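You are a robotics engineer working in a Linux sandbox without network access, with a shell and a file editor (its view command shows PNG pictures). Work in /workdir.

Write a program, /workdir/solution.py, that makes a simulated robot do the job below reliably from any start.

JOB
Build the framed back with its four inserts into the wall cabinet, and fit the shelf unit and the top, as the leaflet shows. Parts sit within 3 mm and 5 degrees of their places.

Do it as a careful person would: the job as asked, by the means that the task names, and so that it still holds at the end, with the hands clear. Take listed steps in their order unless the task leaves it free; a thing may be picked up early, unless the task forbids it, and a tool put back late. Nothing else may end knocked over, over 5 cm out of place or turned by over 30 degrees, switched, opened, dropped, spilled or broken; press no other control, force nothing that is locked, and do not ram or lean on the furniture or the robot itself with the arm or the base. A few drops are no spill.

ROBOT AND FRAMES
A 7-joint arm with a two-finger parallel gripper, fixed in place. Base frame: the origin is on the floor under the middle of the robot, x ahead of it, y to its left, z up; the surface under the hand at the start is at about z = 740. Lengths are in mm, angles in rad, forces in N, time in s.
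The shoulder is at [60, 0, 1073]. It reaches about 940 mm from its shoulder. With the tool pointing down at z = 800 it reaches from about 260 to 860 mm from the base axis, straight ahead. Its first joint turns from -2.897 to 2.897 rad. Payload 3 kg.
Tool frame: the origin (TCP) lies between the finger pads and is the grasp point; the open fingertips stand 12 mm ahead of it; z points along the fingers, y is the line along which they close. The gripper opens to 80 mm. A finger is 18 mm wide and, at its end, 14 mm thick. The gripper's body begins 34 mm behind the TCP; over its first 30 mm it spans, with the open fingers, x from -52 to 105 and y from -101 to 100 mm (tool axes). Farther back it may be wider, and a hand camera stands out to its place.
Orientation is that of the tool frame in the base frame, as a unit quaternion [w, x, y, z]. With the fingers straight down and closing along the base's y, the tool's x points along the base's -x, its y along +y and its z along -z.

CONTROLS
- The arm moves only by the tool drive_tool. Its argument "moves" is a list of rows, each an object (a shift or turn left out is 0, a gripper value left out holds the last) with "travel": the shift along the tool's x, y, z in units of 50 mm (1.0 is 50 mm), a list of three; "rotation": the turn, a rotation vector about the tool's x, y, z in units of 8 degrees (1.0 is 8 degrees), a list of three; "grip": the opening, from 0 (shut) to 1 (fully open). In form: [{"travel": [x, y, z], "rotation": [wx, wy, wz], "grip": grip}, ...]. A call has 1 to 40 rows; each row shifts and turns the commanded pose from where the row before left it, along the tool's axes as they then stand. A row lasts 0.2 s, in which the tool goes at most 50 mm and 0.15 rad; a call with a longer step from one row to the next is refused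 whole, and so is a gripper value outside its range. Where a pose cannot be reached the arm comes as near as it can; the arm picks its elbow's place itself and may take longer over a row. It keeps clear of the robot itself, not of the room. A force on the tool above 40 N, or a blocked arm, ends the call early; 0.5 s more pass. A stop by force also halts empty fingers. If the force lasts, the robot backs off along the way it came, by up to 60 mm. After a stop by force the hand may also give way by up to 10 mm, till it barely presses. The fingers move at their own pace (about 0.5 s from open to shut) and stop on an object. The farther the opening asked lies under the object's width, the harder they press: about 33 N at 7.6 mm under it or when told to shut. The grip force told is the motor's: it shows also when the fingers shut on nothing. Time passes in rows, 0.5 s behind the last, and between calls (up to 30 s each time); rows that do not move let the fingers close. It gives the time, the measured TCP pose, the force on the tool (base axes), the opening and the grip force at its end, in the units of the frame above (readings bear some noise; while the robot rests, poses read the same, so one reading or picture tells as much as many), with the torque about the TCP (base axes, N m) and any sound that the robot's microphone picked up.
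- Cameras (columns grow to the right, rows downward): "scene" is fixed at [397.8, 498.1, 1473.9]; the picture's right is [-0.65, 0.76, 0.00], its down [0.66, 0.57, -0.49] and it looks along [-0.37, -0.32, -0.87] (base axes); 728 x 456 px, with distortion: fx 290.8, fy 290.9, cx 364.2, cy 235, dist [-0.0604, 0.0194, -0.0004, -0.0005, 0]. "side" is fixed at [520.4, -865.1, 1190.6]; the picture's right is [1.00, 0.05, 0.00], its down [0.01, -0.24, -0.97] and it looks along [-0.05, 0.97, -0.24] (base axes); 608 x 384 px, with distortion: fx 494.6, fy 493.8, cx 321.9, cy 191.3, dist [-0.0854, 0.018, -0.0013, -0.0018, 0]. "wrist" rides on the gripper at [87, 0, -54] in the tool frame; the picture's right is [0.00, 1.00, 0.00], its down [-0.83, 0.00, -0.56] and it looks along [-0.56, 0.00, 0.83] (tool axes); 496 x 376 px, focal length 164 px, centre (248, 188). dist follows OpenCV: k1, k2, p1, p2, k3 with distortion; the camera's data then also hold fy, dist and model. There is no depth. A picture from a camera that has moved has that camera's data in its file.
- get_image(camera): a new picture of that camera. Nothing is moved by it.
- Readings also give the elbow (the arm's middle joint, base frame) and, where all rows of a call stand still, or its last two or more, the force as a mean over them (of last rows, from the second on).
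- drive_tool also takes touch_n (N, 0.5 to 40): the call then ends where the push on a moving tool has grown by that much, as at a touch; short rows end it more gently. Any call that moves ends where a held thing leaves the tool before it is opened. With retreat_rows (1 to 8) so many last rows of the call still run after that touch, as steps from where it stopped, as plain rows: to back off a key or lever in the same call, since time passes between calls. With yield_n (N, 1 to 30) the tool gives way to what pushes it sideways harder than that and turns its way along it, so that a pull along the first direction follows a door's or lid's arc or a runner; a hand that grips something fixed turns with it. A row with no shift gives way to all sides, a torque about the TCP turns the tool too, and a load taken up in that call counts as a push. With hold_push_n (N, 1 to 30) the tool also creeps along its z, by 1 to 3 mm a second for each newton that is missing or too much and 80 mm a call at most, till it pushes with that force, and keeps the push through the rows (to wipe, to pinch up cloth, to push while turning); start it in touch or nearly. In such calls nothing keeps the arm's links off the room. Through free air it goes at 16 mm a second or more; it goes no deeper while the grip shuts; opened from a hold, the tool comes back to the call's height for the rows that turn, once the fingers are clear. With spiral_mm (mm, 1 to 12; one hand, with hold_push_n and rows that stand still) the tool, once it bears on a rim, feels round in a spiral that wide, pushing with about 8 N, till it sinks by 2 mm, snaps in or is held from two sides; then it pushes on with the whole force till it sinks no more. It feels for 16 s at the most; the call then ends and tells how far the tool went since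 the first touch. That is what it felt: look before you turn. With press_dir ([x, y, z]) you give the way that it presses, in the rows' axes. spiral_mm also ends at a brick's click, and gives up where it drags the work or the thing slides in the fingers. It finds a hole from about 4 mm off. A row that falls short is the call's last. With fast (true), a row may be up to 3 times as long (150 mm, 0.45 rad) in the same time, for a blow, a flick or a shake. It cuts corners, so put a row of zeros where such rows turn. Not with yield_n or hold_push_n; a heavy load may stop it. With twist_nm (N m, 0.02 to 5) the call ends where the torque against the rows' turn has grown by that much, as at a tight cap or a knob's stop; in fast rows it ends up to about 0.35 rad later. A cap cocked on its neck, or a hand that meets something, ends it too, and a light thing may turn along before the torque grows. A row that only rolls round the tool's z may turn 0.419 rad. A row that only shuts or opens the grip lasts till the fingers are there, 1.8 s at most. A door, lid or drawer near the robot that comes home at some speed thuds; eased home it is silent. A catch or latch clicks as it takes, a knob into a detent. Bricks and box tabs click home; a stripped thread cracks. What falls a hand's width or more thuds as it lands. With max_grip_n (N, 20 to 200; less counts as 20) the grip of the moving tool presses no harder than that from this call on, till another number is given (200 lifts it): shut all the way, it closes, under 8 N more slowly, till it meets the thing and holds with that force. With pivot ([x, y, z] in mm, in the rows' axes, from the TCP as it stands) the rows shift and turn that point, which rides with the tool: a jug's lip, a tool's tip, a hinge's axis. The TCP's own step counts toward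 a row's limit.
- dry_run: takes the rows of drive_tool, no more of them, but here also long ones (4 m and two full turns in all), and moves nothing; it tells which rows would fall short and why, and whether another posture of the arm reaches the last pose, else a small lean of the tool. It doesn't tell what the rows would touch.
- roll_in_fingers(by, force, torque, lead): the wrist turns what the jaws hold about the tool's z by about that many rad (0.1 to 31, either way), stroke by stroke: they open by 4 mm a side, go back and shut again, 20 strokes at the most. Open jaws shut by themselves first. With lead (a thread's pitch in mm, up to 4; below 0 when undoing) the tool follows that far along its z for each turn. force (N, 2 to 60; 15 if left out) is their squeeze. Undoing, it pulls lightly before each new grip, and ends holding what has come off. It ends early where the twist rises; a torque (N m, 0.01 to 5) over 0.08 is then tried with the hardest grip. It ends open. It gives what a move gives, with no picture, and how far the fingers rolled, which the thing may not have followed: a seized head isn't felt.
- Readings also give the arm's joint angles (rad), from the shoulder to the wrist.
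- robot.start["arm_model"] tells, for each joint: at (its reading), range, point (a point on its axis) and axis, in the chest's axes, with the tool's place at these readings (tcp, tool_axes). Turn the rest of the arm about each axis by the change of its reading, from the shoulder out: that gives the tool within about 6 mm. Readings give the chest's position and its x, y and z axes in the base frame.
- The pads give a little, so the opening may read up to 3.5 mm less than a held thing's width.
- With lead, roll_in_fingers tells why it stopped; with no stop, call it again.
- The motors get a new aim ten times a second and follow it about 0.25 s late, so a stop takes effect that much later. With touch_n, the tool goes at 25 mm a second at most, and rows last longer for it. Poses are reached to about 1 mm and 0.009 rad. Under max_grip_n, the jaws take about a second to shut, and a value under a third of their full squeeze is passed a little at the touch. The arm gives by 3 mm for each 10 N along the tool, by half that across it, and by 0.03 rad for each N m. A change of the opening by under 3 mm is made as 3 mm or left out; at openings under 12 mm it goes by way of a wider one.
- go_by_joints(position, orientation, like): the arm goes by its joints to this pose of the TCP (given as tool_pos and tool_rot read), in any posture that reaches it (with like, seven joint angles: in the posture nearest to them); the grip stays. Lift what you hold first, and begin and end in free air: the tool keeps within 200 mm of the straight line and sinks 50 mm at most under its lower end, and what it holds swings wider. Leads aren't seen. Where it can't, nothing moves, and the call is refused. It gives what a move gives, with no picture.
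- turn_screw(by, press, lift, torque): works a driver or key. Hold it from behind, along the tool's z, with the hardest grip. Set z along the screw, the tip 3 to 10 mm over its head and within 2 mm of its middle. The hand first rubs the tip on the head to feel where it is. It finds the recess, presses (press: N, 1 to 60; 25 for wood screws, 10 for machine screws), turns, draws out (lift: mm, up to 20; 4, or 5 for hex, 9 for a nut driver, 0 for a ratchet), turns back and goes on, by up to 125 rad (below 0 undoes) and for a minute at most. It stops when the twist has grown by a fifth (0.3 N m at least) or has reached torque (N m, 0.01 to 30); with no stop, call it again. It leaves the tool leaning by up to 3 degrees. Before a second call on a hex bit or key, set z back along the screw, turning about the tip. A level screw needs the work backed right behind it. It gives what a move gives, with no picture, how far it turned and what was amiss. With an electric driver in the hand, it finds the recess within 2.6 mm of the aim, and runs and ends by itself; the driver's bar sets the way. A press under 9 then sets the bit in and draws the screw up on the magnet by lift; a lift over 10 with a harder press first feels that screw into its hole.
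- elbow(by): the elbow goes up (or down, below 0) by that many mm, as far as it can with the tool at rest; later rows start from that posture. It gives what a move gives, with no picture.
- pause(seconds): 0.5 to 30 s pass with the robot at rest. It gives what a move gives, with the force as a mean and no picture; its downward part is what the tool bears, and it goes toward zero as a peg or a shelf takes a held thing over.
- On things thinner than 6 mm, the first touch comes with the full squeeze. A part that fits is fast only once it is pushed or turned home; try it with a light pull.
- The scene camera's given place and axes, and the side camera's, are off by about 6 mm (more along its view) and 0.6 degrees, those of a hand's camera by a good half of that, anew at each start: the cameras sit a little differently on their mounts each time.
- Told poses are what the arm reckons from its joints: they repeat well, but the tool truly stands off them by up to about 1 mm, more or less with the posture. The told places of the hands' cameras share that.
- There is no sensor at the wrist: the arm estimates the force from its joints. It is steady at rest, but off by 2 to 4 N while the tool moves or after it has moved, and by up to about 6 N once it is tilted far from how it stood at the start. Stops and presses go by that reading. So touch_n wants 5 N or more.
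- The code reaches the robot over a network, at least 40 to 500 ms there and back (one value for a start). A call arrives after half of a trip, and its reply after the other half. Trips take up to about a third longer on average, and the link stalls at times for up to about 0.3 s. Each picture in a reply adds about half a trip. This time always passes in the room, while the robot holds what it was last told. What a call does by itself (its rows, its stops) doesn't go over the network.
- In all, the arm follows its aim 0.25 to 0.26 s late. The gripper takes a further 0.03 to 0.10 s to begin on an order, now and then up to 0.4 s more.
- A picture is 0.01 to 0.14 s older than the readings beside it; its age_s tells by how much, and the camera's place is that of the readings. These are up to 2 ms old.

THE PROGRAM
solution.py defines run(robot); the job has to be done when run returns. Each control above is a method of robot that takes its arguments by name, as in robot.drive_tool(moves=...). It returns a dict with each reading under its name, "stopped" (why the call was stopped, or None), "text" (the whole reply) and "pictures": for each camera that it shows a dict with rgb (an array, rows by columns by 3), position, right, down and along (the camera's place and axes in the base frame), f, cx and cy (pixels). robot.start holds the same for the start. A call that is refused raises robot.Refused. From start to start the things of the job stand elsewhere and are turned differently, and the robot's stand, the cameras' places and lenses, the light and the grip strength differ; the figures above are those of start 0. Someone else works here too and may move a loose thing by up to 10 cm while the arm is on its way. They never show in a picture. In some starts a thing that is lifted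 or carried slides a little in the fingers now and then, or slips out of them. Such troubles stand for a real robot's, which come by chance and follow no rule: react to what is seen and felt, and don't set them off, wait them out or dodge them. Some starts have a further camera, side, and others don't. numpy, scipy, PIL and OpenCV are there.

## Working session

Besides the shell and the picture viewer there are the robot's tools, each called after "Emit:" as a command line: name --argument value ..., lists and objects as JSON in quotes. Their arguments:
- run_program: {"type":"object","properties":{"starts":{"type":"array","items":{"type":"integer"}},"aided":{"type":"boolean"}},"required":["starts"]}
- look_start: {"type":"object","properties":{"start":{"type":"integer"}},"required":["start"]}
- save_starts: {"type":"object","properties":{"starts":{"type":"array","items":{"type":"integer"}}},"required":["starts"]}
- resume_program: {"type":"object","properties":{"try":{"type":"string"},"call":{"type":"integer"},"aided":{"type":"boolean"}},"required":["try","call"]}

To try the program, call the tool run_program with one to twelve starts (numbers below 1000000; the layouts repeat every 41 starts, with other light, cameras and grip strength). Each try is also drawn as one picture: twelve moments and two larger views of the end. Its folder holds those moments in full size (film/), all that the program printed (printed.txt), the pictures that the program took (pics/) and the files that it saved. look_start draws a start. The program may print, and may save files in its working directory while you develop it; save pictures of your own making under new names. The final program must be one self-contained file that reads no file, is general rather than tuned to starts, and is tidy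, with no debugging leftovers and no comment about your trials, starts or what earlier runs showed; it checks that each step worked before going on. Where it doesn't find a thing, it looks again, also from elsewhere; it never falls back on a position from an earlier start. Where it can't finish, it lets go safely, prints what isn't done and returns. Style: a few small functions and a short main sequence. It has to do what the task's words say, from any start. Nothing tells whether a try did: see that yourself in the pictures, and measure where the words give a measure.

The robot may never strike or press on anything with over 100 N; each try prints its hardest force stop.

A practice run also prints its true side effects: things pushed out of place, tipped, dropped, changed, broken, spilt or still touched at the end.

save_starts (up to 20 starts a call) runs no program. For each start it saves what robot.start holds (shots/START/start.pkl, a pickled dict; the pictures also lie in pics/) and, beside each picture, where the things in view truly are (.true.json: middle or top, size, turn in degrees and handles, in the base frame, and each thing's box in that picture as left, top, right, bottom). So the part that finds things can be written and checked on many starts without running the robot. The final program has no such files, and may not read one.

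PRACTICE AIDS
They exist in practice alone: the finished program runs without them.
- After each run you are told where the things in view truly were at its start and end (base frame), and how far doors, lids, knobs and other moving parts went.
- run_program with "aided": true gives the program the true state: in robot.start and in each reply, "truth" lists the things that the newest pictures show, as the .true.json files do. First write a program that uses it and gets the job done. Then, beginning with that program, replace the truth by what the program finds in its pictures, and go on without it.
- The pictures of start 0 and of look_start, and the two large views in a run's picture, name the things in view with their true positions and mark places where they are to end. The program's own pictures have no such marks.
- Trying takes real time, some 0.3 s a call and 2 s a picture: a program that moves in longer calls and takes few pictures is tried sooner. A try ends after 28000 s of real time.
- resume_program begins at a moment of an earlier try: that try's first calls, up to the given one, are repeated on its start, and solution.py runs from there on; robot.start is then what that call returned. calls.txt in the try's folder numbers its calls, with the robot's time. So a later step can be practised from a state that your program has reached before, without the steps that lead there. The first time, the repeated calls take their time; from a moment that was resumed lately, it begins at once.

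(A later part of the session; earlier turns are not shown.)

```bash
cd /workdir && ls && wc -l src/*.py
```

```text
bak
dev
pics
runs
shots
solution.py
src
start0
tmp
  177 src/a_geometry.py
  237 src/b_vision.py
  157 src/c_arm.py
  128 src/d_survey.py
  174 src/e_planning.py
  126 src/f_handling.py
  203 src/g_placing.py
   42 src/h_main.py
 1244 total
```

```bash
cd /workdir && cat src/a_geometry.py src/b_vision.py
```

```text
"""Assemble the wall cabinet: framed back with four inserts, shelf unit and top.

Every part is found and measured in the wrist camera's pictures by fitting the edges of a box model.
Lengths are in mm, angles in degrees (joints in rad).
"""
import collections
import contextlib
import functools
import itertools

import cv2
import numpy as np
from numpy.linalg import inv, norm
from scipy.optimize import least_squares
from scipy.spatial import cKDTree
from scipy.spatial.transform import Rotation

BENCH = 740.0


class Trouble(Exception):
    """A step did not work."""


class Unreachable(Trouble):
    """The robot refuses a posture."""


class Dropped(Trouble):
    """The load has left the fingers."""


# ---------------------------------------------------------------- geometry

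def pose(x=0, y=0, z=0, rx=0, ry=0, rz=0):
    """Transform from a shift and a rotation vector."""
    T = np.eye(4)
    T[:3, :3] = cv2.Rodrigues(np.radians([float(rx), ry, rz]))[0]
    T[:3, 3] = x, y, z
    return T


def offset(A, B):
    """Shift and rotation vector that lead from A to B, in A's axes."""
    T = inv(A) @ B
    return np.r_[T[:3, 3], Rotation.from_matrix(T[:3, :3]).as_rotvec(degrees=True)]


def raised(place, height):
    return pose(z=height) @ place


def apply(T, points):
    return np.asarray(points) @ T[:3, :3].T + T[:3, 3]


def distance(points, boxes):
    """Distance of each point from the nearest box, negative inside."""
    out = np.maximum(boxes[:, :, 0] - points[..., None, :], points[..., None, :] - boxes[:, :, 1])
    return (norm(np.maximum(out, 0), axis=-1) + np.minimum(out.max(-1), 0)).min(-1)


def carve(box, hole):
    """The boxes that remain of a box when a hole is cut out."""
    if (np.minimum(box[:, 1], hole[:, 1]) <= np.maximum(box[:, 0], hole[:, 0])).any():
        return [box]
    pieces, rest = [], box.copy()
    for axis, end in itertools.product((2, 1, 0), (0, 1)):
        if rest[axis, 0] < hole[axis, end] < rest[axis, 1]:
            pieces.append(rest.copy())
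            pieces[-1][axis, 1 - end] = rest[axis, end] = hole[axis, end]
    return pieces


class Shape:
    """Boxes (x0, x1, y0, y1, z0, z1) less holes, with sample points on the outer edges; round pins have none."""

    def __init__(self, add, cut=(), pins=(), step=2.0):
        self.hull = self.boxes = np.sort(np.reshape(add, (-1, 3, 2)).astype(float))
        for hole in np.sort(np.reshape(cut, (-1, 3, 2))):
            self.boxes = np.array([piece for box in self.boxes for piece in carve(box, hole)])
        self.low, self.high = self.hull[:, :, 0].min(0), self.hull[:, :, 1].max(0)
        self.middle, self.radius = (self.low + self.high) / 2, norm(self.high - self.low) / 2
        found = []
        for axis in range(3):
            ticks = [np.unique(self.boxes[:, k]) for k in range(3)]
            ticks[axis] = np.concatenate([np.linspace(a, b, 2 * int(np.ceil((b - a) / step)) + 1)[1::2]
                                          for a, b in zip(ticks[axis], ticks[axis][1:])])
            order = np.roll(range(3), 2 - axis)
            lines = np.stack(np.meshgrid(*ticks, indexing="ij"), -1).transpose(*order, 3).reshape(-1, len(ticks[axis]), 3)
            quadrants = np.insert([[1, 1], [1, -1], [-1, 1], [-1, -1]], axis, 0, axis=1)
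            for line in lines:
                solid = distance(line[:, None] + 0.01 * quadrants, self.boxes) < 0
                on = solid.sum(1) == 1
                found.append(np.c_[line, -(solid @ quadrants), [[axis, len(found)]] * len(line)][on])
        found = np.concatenate(found)
        self.points, self.outward = found[:, :3], found[:, 3:6]
        self.axis, self.edge = found[:, 6:].astype(int).T
        self.boxes = np.r_[self.boxes, np.sort(np.reshape(pins, (-1, 3, 2)))]


def mirrored(*boxes):
    return [b for x0, x1, *rest in boxes for b in ((x0, x1, *rest), (-x1, -x0, *rest))]


CARCASS = Shape([(-160, 160, -60, 60, 0, 14)] + mirrored((140, 154, -52.6, 54, 14, 205)),
                [(-146.6, 146.6, -52.6, -39.4, 7, 205), (-5.8, 5.8, -34.7, 47, 10, 14), (128.2, 140, -34.7, 47, 10, 14)],
                mirrored((144, 150, -21, -15, 205, 213), (144, 150, 29, 35, 205, 213)))
BOTTOM_RAIL = Shape([(-146, 146, -6, 6, 0, 30)], [(-140.6, 140.6, -2.6, 2.6, 24, 30)])
TOP_RAIL = Shape([(-146, 146, -6, 6, 0, 30)], [(-140.6, 140.6, -2.6, 2.6, 0, 6)])
MID_RAIL = Shape([(-117.5, 117.5, -6, 6, 0, 28), (-123.5, 123.5, -2, 2, 6, 22)],
                 [(-117.5, 117.5, -2.6, 2.6, 0, 6), (-117.5, 117.5, -2.6, 2.6, 22, 28)])
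STILE = Shape([(-14, 14, -6, 6, 11, 155), (-6, 8, -2, 2, 0, 166)], [(-14, -7, -2.6, 2.6, 11, 155)])
MUNTIN = Shape([(-13, 13, -6, 6, 11, 69), (-7, 7, -2, 2, 0, 80)], mirrored((7, 13, -2.6, 2.6, 11, 69)))
INSERT = Shape([(-57.5, 57.5, -2, 2, 0, 69)])
SHELF = Shape([(-72, -62, -40, 40, 0, 96), (62, 72, -40, 40, 0, 72), (-62, 62, -40, 40, 66, 72), (-62, 62, -40, 40, 33, 39)])
TOP = Shape([(-160, 160, -60, 60, 0, 12), (-110, 110, -52, -40, 12, 38)])
POST_RACK = Shape([(-22, 22, -97, 97, 0, 16)])
INSERT_RACK = Shape([(-66.7, 66.7, -86.2, 86.2, 0, 15)])
SCRAP = Shape([(-57.5, 57.5, -34.5, 34.5, 0, 4)])
LEAFLET = Shape([(-211, 211, 0, 3, 0, 300)], step=15)
# As seen from the post rack, which is screwed to the bench: the scrap tray, the chest of drawers and the bench's outline.
FURNITURE = Shape([(720, 826, -88, 70, 0, 24), (-570, -88, -900, -194, 0, 144)], step=15)
BENCH_AREA = (-260, -145), (820, 540)
NAMES = {CARCASS: "carcass", BOTTOM_RAIL: "bottom rail", TOP_RAIL: "top rail", MID_RAIL: "middle rail", STILE: "stile",
         MUNTIN: "muntin", INSERT: "insert", SHELF: "shelf unit", TOP: "top", POST_RACK: "post rack",
         INSERT_RACK: "insert rack", SCRAP: "split insert", LEAFLET: "leaflet", FURNITURE: "furniture"}
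RAILS = BOTTOM_RAIL, MID_RAIL, TOP_RAIL
FLAT = STILE, MUNTIN, INSERT
SYMMETRIC = *RAILS, MUNTIN, INSERT, INSERT_RACK, SCRAP


@functools.cache
def hand(opening):
    """The gripper with its camera, in the tool frame."""
    h = opening / 2
    fingers = [(-w, w, side * h, side * (h + t), z0, z1) for side in (1, -1)
               for w, t, z0, z1 in ((9, 15, -6, 12), (10.5, 21, -20, -6), (10.5, 27, -34, -20))]
    return Shape(fingers + [(-22, 22, -102, 102, -50, -34), (-32, 32, -102, 102, -100, -50), (-53, -25, -25, 25, -98, -45),
                            (70, 112, -16, 16, -82, -42), (30, 80, -6, 6, -105, -60)], step=6)


class Thing:
    """A shape with a place in the room or, if it has a carrier (a rack, the carcass, the arm), on that."""

    def __init__(self, shape, place=None, carrier=None):
        self.shape, self.place, self.carrier = shape, place, carrier

    @property
    def pose(self):
        return self.carrier.pose @ self.place if self.carrier else self.place

    @pose.setter
    def pose(self, value):
        self.place = inv(self.carrier.pose) @ value if self.carrier else value

    @property
    def middle(self):
        return apply(self.pose, self.shape.middle)

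    @property
    def name(self):
        return NAMES.get(self.shape)


def without(part, scene):
    return [thing for thing in scene if thing is not part]


def first(shape, scene):
    return next((thing for thing in scene if thing.shape is shape), None)


def riders(carrier, scene):
    return [thing for thing in scene if thing.carrier is carrier]


# ---------------------------------------------------------------- vision

MOUNT = pose(86.6, 0, -54) @ pose(ry=-34.21) @ pose(rz=90)
FREE_ROWS = 298                     # the gripper's body hides the rows below
RESTING = (3, 3, 0.7, 0.15, 0.15, 1.5)


class View:
    """A wrist picture, with the tool's pose and the camera's mount on it."""

    def __init__(self, picture, position, opening, mount):
        self.image = picture["rgb"].astype("f4")
        self.f, self.centre = picture["f"], np.array([picture["cx"], picture["cy"]]) - 0.5
        axes = Rotation.from_matrix(np.transpose([picture[k] for k in ("right", "down", "along")])).as_matrix()
        self.tool = pose(*position)
        self.tool[:3, :3] = axes @ MOUNT[:3, :3].T
        self.mount = mount
        self.free = np.zeros(self.image.shape[:2], "u1")
        self.free[5:FREE_ROWS, 5:-5] = 1
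        for finger in hand(round(opening)).hull[:6] + (-1.5, 1.5):
            corners = self.pixels(apply(inv(mount), list(itertools.product(*finger))))
            cv2.fillConvexPoly(self.free, cv2.convexHull(corners.astype("i4")), 0)

    @property
    def camera(self):
        return self.tool @ self.mount

    def pixels(self, points):
        return (self.centre + self.f * points[..., :2] / np.maximum(points[..., 2:], 1)).astype("f4")

    def frames(self, points):
        """Whether points, given in the camera's frame, fall within the picture and clear of the fingers."""
        u = self.pixels(points).clip(0, np.array(self.free.shape[::-1]) - 1).astype(int)
        return (points[..., 2] > 15) & (self.free[u[..., 1], u[..., 0]] > 0)

    def brightness(self, grid):
        """Log brightness at a grid of points, and a weight that tells how well each is seen."""
        points = apply(inv(self.camera), grid)
        level = cv2.remap(np.log(self.image[..., :2].mean(2) + 25), self.pixels(points), None, cv2.INTER_LINEAR)
        return level, self.frames(points) * 300 / (norm(points, axis=2) + 100)

    def unhidden(self, points, things):
        """Whether no thing stands between the camera and each point."""
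        free = np.ones(len(points), bool)
        for thing in things:
            back = inv(thing.pose)
            eye = apply(back, self.camera[:3, 3])
            times = (thing.shape.boxes - eye[:, None]) / (apply(back, points[free]) - eye + 1e-9)[:, None, :, None]
            enter, leave = times.min(3).max(2), times.max(3).min(2)
            free[free] = ~((enter < leave) & (enter < 1) & (leave > 0)).any(1)
        return free


class Edges:
    """The samples of a thing's edges that a view shows, and how they move in it as the thing moves in a frame."""

    def __init__(self, view, thing, scene, frame):
        shape, to_camera = thing.shape, inv(view.camera) @ thing.pose
        points = apply(to_camera, shape.points)
        stride = 1 + int(np.median(norm(points, axis=1)) / 170)
        i = np.flatnonzero(view.frames(points))[::stride]
        screens = [thing] + without(thing, scene)
        i = i[view.unhidden(apply(thing.pose, shape.points[i] + 0.03 * shape.outward[i]), screens)]
        self.view, self.edge, self.pixels, points = view, shape.edge[i], view.pixels(points[i]), points[i]
        along = view.pixels(points + to_camera[:3, :3].T[shape.axis[i]]) - self.pixels
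        length = norm(along, axis=1) + 1e-9
        self.normal = along[:, ::-1] * (1, -1) / length[:, None]
        self.worth = np.minimum(length * stride / 1.5, 1)
        a, b = cKDTree(self.pixels).query_pairs(3, output_type="ndarray").T
        crowded = abs(((self.pixels[a] - self.pixels[b]) * self.normal[a]).sum(1)) > 0.25
        self.worth[np.r_[a[crowded], b[crowded]]] *= 0.15
        depth, to_frame = points[:, 2:], inv(frame) @ view.camera
        slope = view.f / depth * np.c_[self.normal, -(self.normal * points[:, :2] / depth).sum(1)]
        outward = shape.outward[i] @ thing.pose[:3, :3].T
        self.darker = np.sign((slope @ view.camera[:2, :3].T * outward[:, :2]).sum(1)) * (abs(outward[:, 2]) > 0.5)
        slope = slope @ to_frame[:3, :3].T
        self.jacobian = np.c_[slope, np.radians(np.cross(apply(to_frame, points), slope))]

    def steps(self, reach):
        """Size and contrast of the picture's steps along each normal, every half pixel up to reach + 0.5.

        A level face is brighter than what lies beside it, so a step the other way counts for less.
        """
        across, profile = np.arange(-reach - 1, reach + 1.1, 0.5)[:, None] * self.normal[:, None], 0
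        for side in (-1.2, 0, 1.2):
            at = ((self.pixels + side * self.normal[:, ::-1] * (1, -1))[:, None] + across).astype("f4")
            profile = profile + cv2.remap(self.view.image, at[..., 0], at[..., 1], cv2.INTER_CUBIC) / 3
        change = profile[:, 2:] - profile[:, :-2]
        size = norm(change, axis=2)
        wrong_way = change.sum(2) * self.darker[:, None] > 0
        return size, size / (norm(profile[:, 1:-1], axis=2) + 50) * np.where(wrong_way, 0.35, 1)

    def errors(self, tolerance=0.4, reach=2):
        """How far along each normal the nearest clear step lies, its weight, and how far it confirms the sample."""
        size, contrast = self.steps(reach)
        at = np.arange(-reach, reach + 0.1, 0.5)
        contrast = contrast[:, 1:-1] * (size[:, 1:-1] >= size[:, :-2]) * (size[:, 1:-1] > size[:, 2:])
        row, k = np.arange(len(size)), (contrast * np.exp(-2 * (at / reach) ** 2)).argmax(1)
        before, peak, after = size[row, k], size[row, k + 1], size[row, k + 2]
        error = at[k] + (0.25 * (before - after) / np.minimum(before - 2 * peak + after, -1e-6)).clip(-0.5, 0.5)
        distinct = (contrast[row, k] / 0.08 - 0.25).clip(0, 1)
        variance = 0.25 ** 2 + 0.1 ** 2 * np.bincount(self.edge, self.worth * distinct)[self.edge]
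        weight = self.worth * distinct ** 2 / variance / (1 + (error / tolerance) ** 2) ** 2
        return error, weight, self.worth * distinct / (1 + (error / 0.7) ** 4)


def in_sight(thing, view, scene):
    """Whether a view should show a good part of a thing's edges."""
    return Edges(view, thing, scene, np.eye(4)).worth.sum() > 60


def vote(sets, sigma):
    """The shift, of about sigma at most, that lays the most edge samples on steps in the pictures."""
    jacobian, worth = np.concatenate([e.jacobian for e in sets]), np.concatenate([e.worth for e in sets])
    reach = int(min(24, 2.5 * norm(jacobian * sigma, axis=1).max())) + 1
    table = np.concatenate([e.steps(reach)[1] for e in sets])
    table = worth[:, None] * table / (table + 0.15)
    table[:, (0, -1)] = 0
    rows, dice = np.arange(len(table))[::1 + len(table) // 500], np.random.default_rng(0)
    best = np.zeros((1, 6))
    for spread, count in ((1, 3000), (0.3, 30), (0.1, 30), (0.04, 20)):
        tries = np.r_[best, np.repeat(best, count, 0) + spread * dice.normal(size=(len(best) * count, 6))]
        cells = (2 * (tries * sigma) @ jacobian[rows].T + 2 * reach + 1.5).astype(int).clip(0, table.shape[1] - 1)
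        merit = table[rows, cells].sum(1) * (1 - 0.004 * np.square(tries).sum(1))
        best = tries[np.argsort(-merit)[:30]]
    return best[0] * sigma


def fit(thing, views, scene, sigma=RESTING, frame=None, carried=()):
    """Move a thing's model onto its edges in the views; sigma tells how far off it may be along the frame's axes.

    The edges of things that it carries may help. Returns the share of the visible edges that the pictures confirm.
    """
    start, shift, score, prior = thing.pose, np.zeros(6), 0, np.diag(1 / np.square(sigma))
    frame = pose(*thing.middle) if frame is None else frame
    for turn in range(5):
        sets = [e for view in views for t in (thing, *carried) if len((e := Edges(view, t, scene, frame)).edge)]
        if not sets:
            return 0
        if turn == 0:
            shift = vote(sets, np.array(sigma))
        else:
            jacobian = np.concatenate([e.jacobian for e in sets])
            error, weight, confirmed = np.hstack([e.errors(1.6 / turn) for e in sets])
            shift += np.linalg.solve(prior + jacobian.T * weight @ jacobian, jacobian.T @ (weight * error) - prior @ shift)
            score = confirmed.sum() / (3 + sum(e.worth.sum() for e in sets))
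        thing.pose = frame @ pose(*shift) @ inv(frame) @ start
    return score


def slipped(load, views, scene, slide, pivot):
    """Place in the hand of a flat part that may have slid down or pivoted, by at most so much.

    It is seen edge-on, so only its cross edges tell; the upper ones decide, as no background can mimic them.
    """
    shape, view, pads = load.shape, views[-1], pose(*inv(load.place)[:3, 3])
    i = (shape.axis == 1) & (abs(shape.points[:, 1]) < 5.2) & (shape.points[:, 0] * load.place[0, 0] > -20)
    i[i] = view.unhidden(apply(load.pose, shape.points[i] + 0.03 * shape.outward[i]), [load])
    slips = np.array(list(itertools.product(np.arange(-slide, 0.8, 0.25), np.arange(-pivot, pivot + 0.1, 0.2))))
    places = load.place @ pads @ np.array([pose(z=z, ry=turn) for z, turn in slips]) @ inv(pads)
    points = shape.points[i] @ places[:, :3, :3].transpose(0, 2, 1) + places[:, None, :3, 3]
    u, evidence = view.pixels(apply(inv(view.mount), points)), 1
    for image in (cv2.blur(np.log(v.image + 20), (3, 1)) for v in views):
        fine = cv2.filter2D(image, -1, np.array([-1, -1, -1, 5, 6, 0, -6, -5, 1, 1, 1])[:, None] / 12)
        step = norm(cv2.remap(fine, u, None, cv2.INTER_CUBIC), axis=2)
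        evidence = np.minimum(evidence, step / (step + 0.15))
    clear = view.unhidden(apply(view.tool, points).reshape(-1, 3) - (0, 0, 4), scene).reshape(points.shape[:2])
    evidence = np.where(clear & (u[..., 1] < FREE_ROWS + 8), evidence, 0.25)
    upper = shape.points[i, 2] > shape.middle[2]
    top, bottom = evidence[:, upper].mean(1), evidence[:, ~upper].mean(1)
    merit = top + bottom / 2 - abs(slips) @ (0.003, 0.008)
    best, still = merit.argmax(), (abs(slips) <= (0.5, 0.3)).all(1)
    gain = top[best] - top[still].max()
    print("   slip", slips[best], "%.2f %.2f %+.2f" % (top[best], bottom[best], gain))
    return places[best] if gain > 0.12 else load.place


def brightness_slopes(views, corner, size, cell, height):
    """Which way it grows brighter on a level plane: as the views agree, and by the darkest that any of them shows."""
    def slope(level, scale):
        level = cv2.GaussianBlur(level, (0, 0), 0.7)
        both = np.array([cv2.Sobel(level, -1, 1, 0), cv2.Sobel(level, -1, 0, 1)])
        return both / (norm(both, axis=0) + scale)

    x, y = np.meshgrid(np.arange(size) * cell, np.arange(size) * cell)
    grid = np.dstack([x + corner[0], y + corner[1], np.full(x.shape, height)])
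    total, count, darkest = 0, 0.3, np.float32(6)
    for view in views:
        level, weight = view.brightness(grid)
        total, count = total + weight * slope(level, 0.3), count + weight
        darkest = np.where(weight > 0, np.minimum(darkest, level), darkest)
    return (total / count + slope(darkest, 1) * (count > 0.9)) / 2


def outline(shape, rest):
    """Points on the rims of the faces that look up as the shape lies, and their directions into these faces."""
    faces = shape.outward[:, :, None] * rest[:3, :3].T
    upper = faces[np.arange(len(faces)), faces[:, :, 2].argmax(1)]
    sideways = faces.sum(1) - upper
    beside = shape.points + 0.1 * sideways @ rest[:3, :3]
    above = shape.points[:, None] + np.outer(np.arange(2, 80, 4), rest[2, :3])
    keep = np.flatnonzero((upper[:, 2] > 0.4) & (distance(beside, shape.hull) > 0.05)
                          & (distance(above, shape.hull).min(1) > 0))
    edges = [keep[shape.edge[keep] == edge] for edge in np.unique(shape.edge[keep])]
    keep = np.concatenate([e[np.linspace(0, len(e) - 1, int(1.5 * len(e) ** 0.5) + 1).astype(int)] for e in edges])
    return apply(rest, shape.points[keep]), -sideways[keep, :2] / norm(sideways[keep, :2], axis=1, keepdims=True)


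def candidates(shape, rest, views, centre, radius, count=4):
    """Likely poses of a shape that lies as in rest, but shifted and turned: where its outline fits the views."""
    rest = pose(*-apply(rest, shape.middle)[:2]) @ rest
    points, inward = outline(shape, rest)
    cell = 5.0 if shape.radius > 220 else 3.0
    margin, size = int(shape.radius / cell) + 2, int(2 * radius / cell) + 1
    corner = np.asarray(centre[:2]) - radius
    heights, level = np.unique(points[:, 2].round(), return_inverse=True)
    slopes = [brightness_slopes(views, corner - margin * cell, size + 2 * margin, cell, h) for h in heights]
    best, best_yaw = np.zeros((2, size, size), "i2")
    for yaw in range(0, 360, 2):
        turn = pose(rz=yaw)[:2, :2].T
        spots = (points[:, :2] @ turn / cell).round().astype(int) + margin
        maps, total = {}, np.zeros_like(best)
        for (x, y), k, way in zip(spots, level, inward @ turn):
            key = (k, *way.round(2))
            if key not in maps:
                maps[key] = (100 * np.tensordot(way, slopes[k], 1)).astype("i2")
            total += maps[key][y:y + size, x:x + size]
        best_yaw[total > best] = yaw
        best = np.maximum(best, total)
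    for _ in range(count):
        _, peak, _, (x, y) = cv2.minMaxLoc(best)
        place = pose(*corner + cell * np.array([x, y]), rz=best_yaw[y, x])
        footprint = cv2.convexHull(((apply(place, points)[:, :2] - corner) / cell).round().astype("i4"))
        cv2.polylines(cv2.fillConvexPoly(best, footprint, 0), [footprint], True, 0, 3)
        yield peak / 100 / len(points), place @ rest
```

```bash
cd /workdir && cat src/c_arm.py src/d_survey.py
```

```text
# ---------------------------------------------------------------- arm

DOWN = pose(ry=180)                 # fingers down, camera looking along +x
SHOULDER = np.array([60.0, 0.0, 1073.0])
LINKS = [pose(rx=twist) @ pose(x=a, z=d) for a, d, twist in
         ((0, 0, 0), (0, 0, -90), (0, 316, 90), (82.5, 0, 90), (-82.5, 384, -90), (0, 0, 90), (88, 0, 90))]
FLANGE = pose(z=207, rz=135)
JOINT_SIGN = np.array([1, 1, 1, -1, 1, -1, 1])
JOINT_ZERO = np.array([0, 0, 0, 0, 0, np.pi, np.pi / 4])
JOINT_LOW = np.array([-2.85, -1.71, -2.85, 0.6, -2.85, -0.56, -3.63])
JOINT_HIGH = np.array([2.85, 1.71, 2.85, 3.02, 2.85, 3.11, 2.06])
ARM_BALLS = {3: [(0, 0, 0, 75), (-82, 95, 0, 62)],
             4: [(0, 0, -260, 62), (0, 0, -220, 62), (0, 50, -180, 52), (0, 75, -140, 42), (0, 85, -100, 42),
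                 (0, 85, -55, 45), (0, 70, 0, 62), (0, 0, 0, 55)],
             5: [(45, 0, 0, 55), (88, 35, 0, 48), (88, -15, 0, 48)],
             6: [(0, 0, 70, 46), (0, 0, 95, 46), (35, 35, 82, 35), (52, 52, 85, 28)]}


def link_poses(joints):
    """The frames of the seven links and, last, of the tool."""
    frames, T = [], pose(*SHOULDER)
    for link, angle in zip(LINKS, joints * JOINT_SIGN + JOINT_ZERO):
        c, s = np.cos(angle), np.sin(angle)
        T = T @ link @ np.array([[c, -s, 0, 0], [s, c, 0, 0], [0, 0, 1, 0], [0, 0, 0, 1]])
        frames.append(T)
    return np.array(frames + [T @ FLANGE])


def solve(tool, joints):
    """The joint angles nearest to the given ones that put the tool there, or None."""
    for _ in range(25):
        frames = link_poses(joints)
        at = frames[-1]
        error = np.r_[(tool - at)[:3, 3] / 300, cv2.Rodrigues(tool[:3, :3] @ at[:3, :3].T)[0].ravel()]
        if abs(error).max() < 2e-4:
            return joints
        axes = frames[:7, :3, 2] * JOINT_SIGN[:, None]
        J = np.c_[np.cross(axes, at[:3, 3] - frames[:7, :3, 3]) / 300, axes].T
        step = J.T @ np.linalg.solve(J @ J.T + 1e-4 * np.eye(6), error)
        joints = np.clip(joints + step * min(1, 0.5 / abs(step).max()), JOINT_LOW, JOINT_HIGH)
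    return None


def bearing(point):
    return np.degrees(np.arctan2(point[1] - SHOULDER[1], point[0] - SHOULDER[0]))


def postures(tool, swivels=(0, 0.6, -0.6, 1.2, -1.2)):
    """Joint angles for a tool pose: with the elbow up, then with it more and more to the side."""
    wrist = apply(tool, (0, 0, -207))
    span, shoulder = norm(wrist - SHOULDER), apply(inv(tool), SHOULDER)
    for swivel in swivels if np.hypot(shoulder[2] + 207, norm(shoulder[:2]) - 88) < 717 else ():
        lean = (span - 480) / 350
        seed = np.array([np.radians(bearing(wrist)) - swivel * (0.8 - 0.4 * lean), lean + 0.2 * abs(swivel), swivel,
                         2.4 - 1.4 * lean, 0, 1, 0])
        seed[6] = (np.radians(offset(link_poses(seed)[-1], tool)[5]) + 3.93) % (2 * np.pi) - 3.93
        joints = solve(tool, np.clip(seed, JOINT_LOW, JOINT_HIGH))
        if joints is not None:
            yield joints


def between(start, end, step, turn):
    """Poses along the straight way from start to end, at most step and turn apart."""
    way = offset(start, end)
    count = int(max(norm(way[:3]) / step, norm(way[3:]) / turn)) + 1
    return [start @ pose(*way * k / count) for k in range(1, count + 1)]


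def gap(a, b, limit=40):
    """Distance between two things, as far as it is under the limit."""
    least = limit
    for one, other in ((a, b), (b, a)):
        points = apply(inv(other.pose) @ one.pose, one.shape.points)
        near = ((points > other.shape.low - least) & (points < other.shape.high + least)).all(1)
        least = distance(points[near], other.shape.boxes).min(initial=least)
    return least


def hand_room(tool, opening, scene, load=None):
    """How near the hand and its load come to the bench or a thing."""
    moving = [Thing(hand(round(opening)), tool)] + ([Thing(load.shape, tool @ load.place)] if load else [])
    least = min(40, *(apply(m.pose, m.shape.points)[:, 2].min() - BENCH for m in moving))
    for mover, thing in itertools.product(moving, scene):
        if least > -5 and norm(mover.middle - thing.middle) < mover.shape.radius + thing.shape.radius + least:
            least = gap(mover, thing, least)
    return least


def arm_room(joints, scene):
    """How near the arm's links come to the bench or a thing."""
    frames = link_poses(joints)
    centres = np.concatenate([apply(frames[k], np.array(balls)[:, :3]) for k, balls in ARM_BALLS.items()])
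    radii = np.concatenate(list(ARM_BALLS.values()))[:, 3]
    distances = [centres[:, 2] - BENCH] + [distance(apply(inv(t.pose), centres), t.shape.hull) for t in scene]
    return (distances - radii).min()


class Arm:
    """The robot's controls in terms of poses: pose is where the tool is, aim where it was told to be."""

    def __init__(self, robot):
        self.robot, self.mount, self.lag = robot, MOUNT.copy(), np.zeros(3)
        self.load = self.home = None
        self.read(robot.start)
        self.aim = self.pose

    def read(self, reply):
        self.joints, self.opening = np.array(reply["joint angles"]), reply["gripper_width"]
        self.pose = pose(*reply["tool_pos"])
        self.pose[:3, :3] = Rotation.from_quat(reply["tool_rot"], scalar_first=True).as_matrix()
        if self.load and self.opening < 1.5:
            self.aim = self.pose
            raise Dropped(f"the {self.load.name} slipped out of the fingers")
        return reply["stopped"]

    def look(self):
        self.read(self.robot.pause(seconds=0.5))
        picture = self.robot.get_image(camera="wrist")["pictures"]["wrist"]
        view = View(picture, self.pose[:3, 3], self.opening, self.mount)
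        self.pose = view.tool
        return view

    def grip(self, opening):
        self.read(self.robot.drive_tool(moves=[{"grip": opening / 80}]))

    def slide(self, *targets, step=40, **options):
        """Go straight from target to target; returns why the arm stopped early, if it did."""
        way = [self.aim]
        for target in targets:
            way += between(way[-1], target, step, 6)
        rows = [{"travel": list(d[:3] / 50), "rotation": list(d[3:] / 8)} for d in map(offset, way, way[1:])]
        for k in range(0, len(rows), 40):
            stopped = self.read(self.robot.drive_tool(moves=rows[k:k + 40], **options))
            if stopped:
                line = np.concatenate([np.linspace(a, b, 40) for a, b in zip(way, way[1:])])
                nearest = line[norm((line - self.pose)[:, :3, 3], axis=1).argmin()]
                self.aim = way[0] @ pose(*offset(way[0], nearest)) if "row's line" in stopped else self.pose
                return stopped
        self.aim = way[-1]
        return None

    def swing(self, joints):
        """Go to a posture by the joints, in shorter swings if the robot refuses a long one."""
        tool = link_poses(joints)[-1]
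        turn = Rotation.from_matrix(tool[:3, :3]).as_quat(scalar_first=True)
        try:
            stopped = self.read(self.robot.go_by_joints(position=list(tool[:3, 3]), orientation=list(turn), like=list(joints)))
        except self.robot.Refused as refusal:
            if abs(joints - self.joints).max() < 0.8:
                raise Unreachable(f"the arm cannot go there: {refusal}") from None
            self.swing((self.joints + joints) / 2)
            return self.swing(joints)
        self.aim = self.pose if stopped else tool
        if stopped:
            raise Trouble(f"the arm was stopped: {stopped}")


# ---------------------------------------------------------------- survey

def viewpoint(azimuth, radius, height, heading=0, pitch=0, roll=0):
    """Tool pose in polar coordinates about the shoulder; with heading 0 the camera looks outward."""
    return (pose(*SHOULDER[:2], BENCH + height, rz=np.clip(azimuth, -95, 95)) @ pose(x=radius, rz=heading)
            @ pose(ry=pitch) @ pose(rx=roll) @ DOWN)


def look_from(arm, tools):
    views = []
    for tool in tools:
        for joints in itertools.islice(postures(tool), 1):
            with contextlib.suppress(Unreachable):
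                arm.swing(joints)
                views.append(arm.look())
    return views


def calibrate(arm, carcass, views):
    """Find how the camera sits on the hand, such that all views agree on where the carcass stands."""
    for sigma in ((5, 5, 4, 0.4, 0.4, 0.6), (1.5, 1.5, 1.5, 0.2, 0.2, 0.2), (0.5, 0.5, 0.5, 0.1, 0.1, 0.1)):
        seen = []
        for view in views:
            twin = Thing(CARCASS, carcass.pose)
            if fit(twin, [view], [], sigma) > 0.45:
                edges = Edges(view, twin, [], twin.pose)
                seen.append((view.tool, inv(view.camera) @ twin.pose, edges.jacobian, *edges.errors()[:2]))
        if len(seen) < 4:
            raise Trouble("the carcass is not seen well enough")

        def disagreement(x):
            mount, place = MOUNT @ pose(*x[:6]), carcass.pose @ pose(*x[6:])
            misses = [np.sqrt(weight) * (jacobian @ offset(tool @ mount @ relative, place) - error)
                      for tool, relative, jacobian, error, weight in seen]
            return np.r_[*misses, x[:6] / (4, 4, 4, 0.4, 0.4, 0.4), (place[2, 3] - BENCH) / 2]

        x = least_squares(disagreement, np.zeros(12), loss="soft_l1", f_scale=0.4).x
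        arm.mount[:], carcass.pose = MOUNT @ pose(*x[:6]), carcass.pose @ pose(*x[6:])


def grooved(thing, views, scene):
    """Whether a rail's upper face is darker along its middle than along its rims."""
    x, y = np.meshgrid(np.arange(-100, 101, 4), (-4.3, 0, 4.3))
    grid = apply(thing.pose, np.dstack([x, y, np.full(x.shape, thing.shape.high[2])]))
    total = 0
    for view in views:
        level, weight = view.brightness(grid)
        total += (weight.min(0) * view.unhidden(grid[1], scene)) ** 4 @ (level[0] / 2 + level[2] / 2 - level[1] - 0.045)
    return total > 0


def locate(thing, rest, views, scene, centre, radius, sigma=RESTING):
    """Search the views for a thing that lies as in rest and add it to the scene; returns whether it was found."""
    others, best = without(thing, scene), (1.3 if thing.shape is SCRAP else 0.8, None)
    for likeness, place in candidates(thing.shape, rest, views, centre, radius, 7):
        middle = pose(*apply(place, thing.shape.middle))
        for turn in (0,) if thing.shape in SYMMETRIC else (0, 180):
            twin = Thing(thing.shape, middle @ pose(rz=turn) @ inv(middle) @ place)
            if likeness + 0.9 > best[0] and all(gap(twin, other, 0) > -2 for other in others):
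                merit = likeness + fit(twin, views, others, sigma)
                if thing.shape in RAILS and grooved(twin, views, others) == (thing.shape is TOP_RAIL):
                    merit -= 0.5
                print("   ", thing.name, turn, round(likeness, 2), round(merit, 2))
                best = max(best, (merit, twin.pose), key=lambda b: b[0])
    if best[1] is not None:
        thing.place, thing.carrier = best[1], None
        scene[:] = others + [thing]
    return best[1] is not None


def filled(rack, contents):
    """A rack with its contents, as one shape."""
    return Shape([*rack.hull, *(apply(place, box.T).T.round(2) for shape, place in contents for box in shape.hull)])


CONTENTS = {POST_RACK: [(MUNTIN, pose(0, -81, 5)), (MUNTIN, pose(0, -27, 5)),
                        (STILE, pose(0, 27, 5, rz=180)), (STILE, pose(0, 81, 5))],
            INSERT_RACK: [(INSERT, pose(0, y, 3)) for y in (-75, -25, 25, 75)]}


def find_things(views, scene):
    """Add the things that the views show and the scene lacks; returns the names of needed ones that are still missing."""
    centre = apply(pose(*scene[0].middle, rz=bearing(scene[0].middle)), (150, 0, 0))
    missing = []
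    for shape in (LEAFLET, TOP, SHELF, INSERT_RACK, POST_RACK, *RAILS, SCRAP):
        if first(shape, scene):
            continue
        contents = CONTENTS.get(shape, ())
        thing = Thing(filled(shape, contents) if contents else shape)
        rest, sigma = (pose(z=BENCH + 3, rx=-30), (6, 6, 3, 1, 0.2, 2)) if shape is LEAFLET else (pose(z=BENCH), RESTING)
        if locate(thing, rest, views, scene, centre, 560, sigma):
            thing.shape = shape
            scene += [Thing(part, place, thing) for part, place in contents]
        elif shape is not SCRAP:
            missing.append(NAMES[shape])
    return missing


def find_carcass(arm, scene):
    """Find the carcass and calibrate the camera on it; returns the views taken."""
    azimuth, carcass, views = bearing(arm.pose[:3, 3]), Thing(CARCASS), []
    arm.slide(raised(arm.aim, max(0, BENCH + 390 - arm.pose[2, 3])))
    for turns in ((-36, 0, 36), (-70, -18, 18, 70)):
        views += look_from(arm, [viewpoint(azimuth + a, 420, 390, -a / 2) for a in turns])
        if locate(carcass, pose(z=BENCH), views, scene, viewpoint(azimuth, 480, 0)[:2, 3], 550):
            break
    else:
        raise Trouble("the carcass is not found")
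    azimuth, radius = bearing(carcass.middle), norm((carcass.middle - SHOULDER)[:2])
    views += look_from(arm, [viewpoint(azimuth, radius, 320, heading) for heading in (-90, 0, 90, 180)])
    views += look_from(arm, [viewpoint(azimuth + a, min(radius + 200, 640), 400, 180, 20, 0.7 * a) for a in (22, -22)])
    calibrate(arm, carcass, views)
    return views


def survey(arm, scene):
    """Fill the scene with all things on the bench; the carcass leads the list."""
    views = find_carcass(arm, scene)
    for turns in ((), (-30, 30), (15, -15)):
        azimuths = bearing(scene[0].middle) + np.array(turns)
        views += look_from(arm, [viewpoint(a, 600, 390, heading) for a in azimuths for heading in (-80, 0, 80)])
        missing = find_things(views, scene)
        if not missing:
            scene.append(Thing(FURNITURE, first(POST_RACK, scene).pose))
            return
    raise Trouble("not found: " + ", ".join(missing))
```

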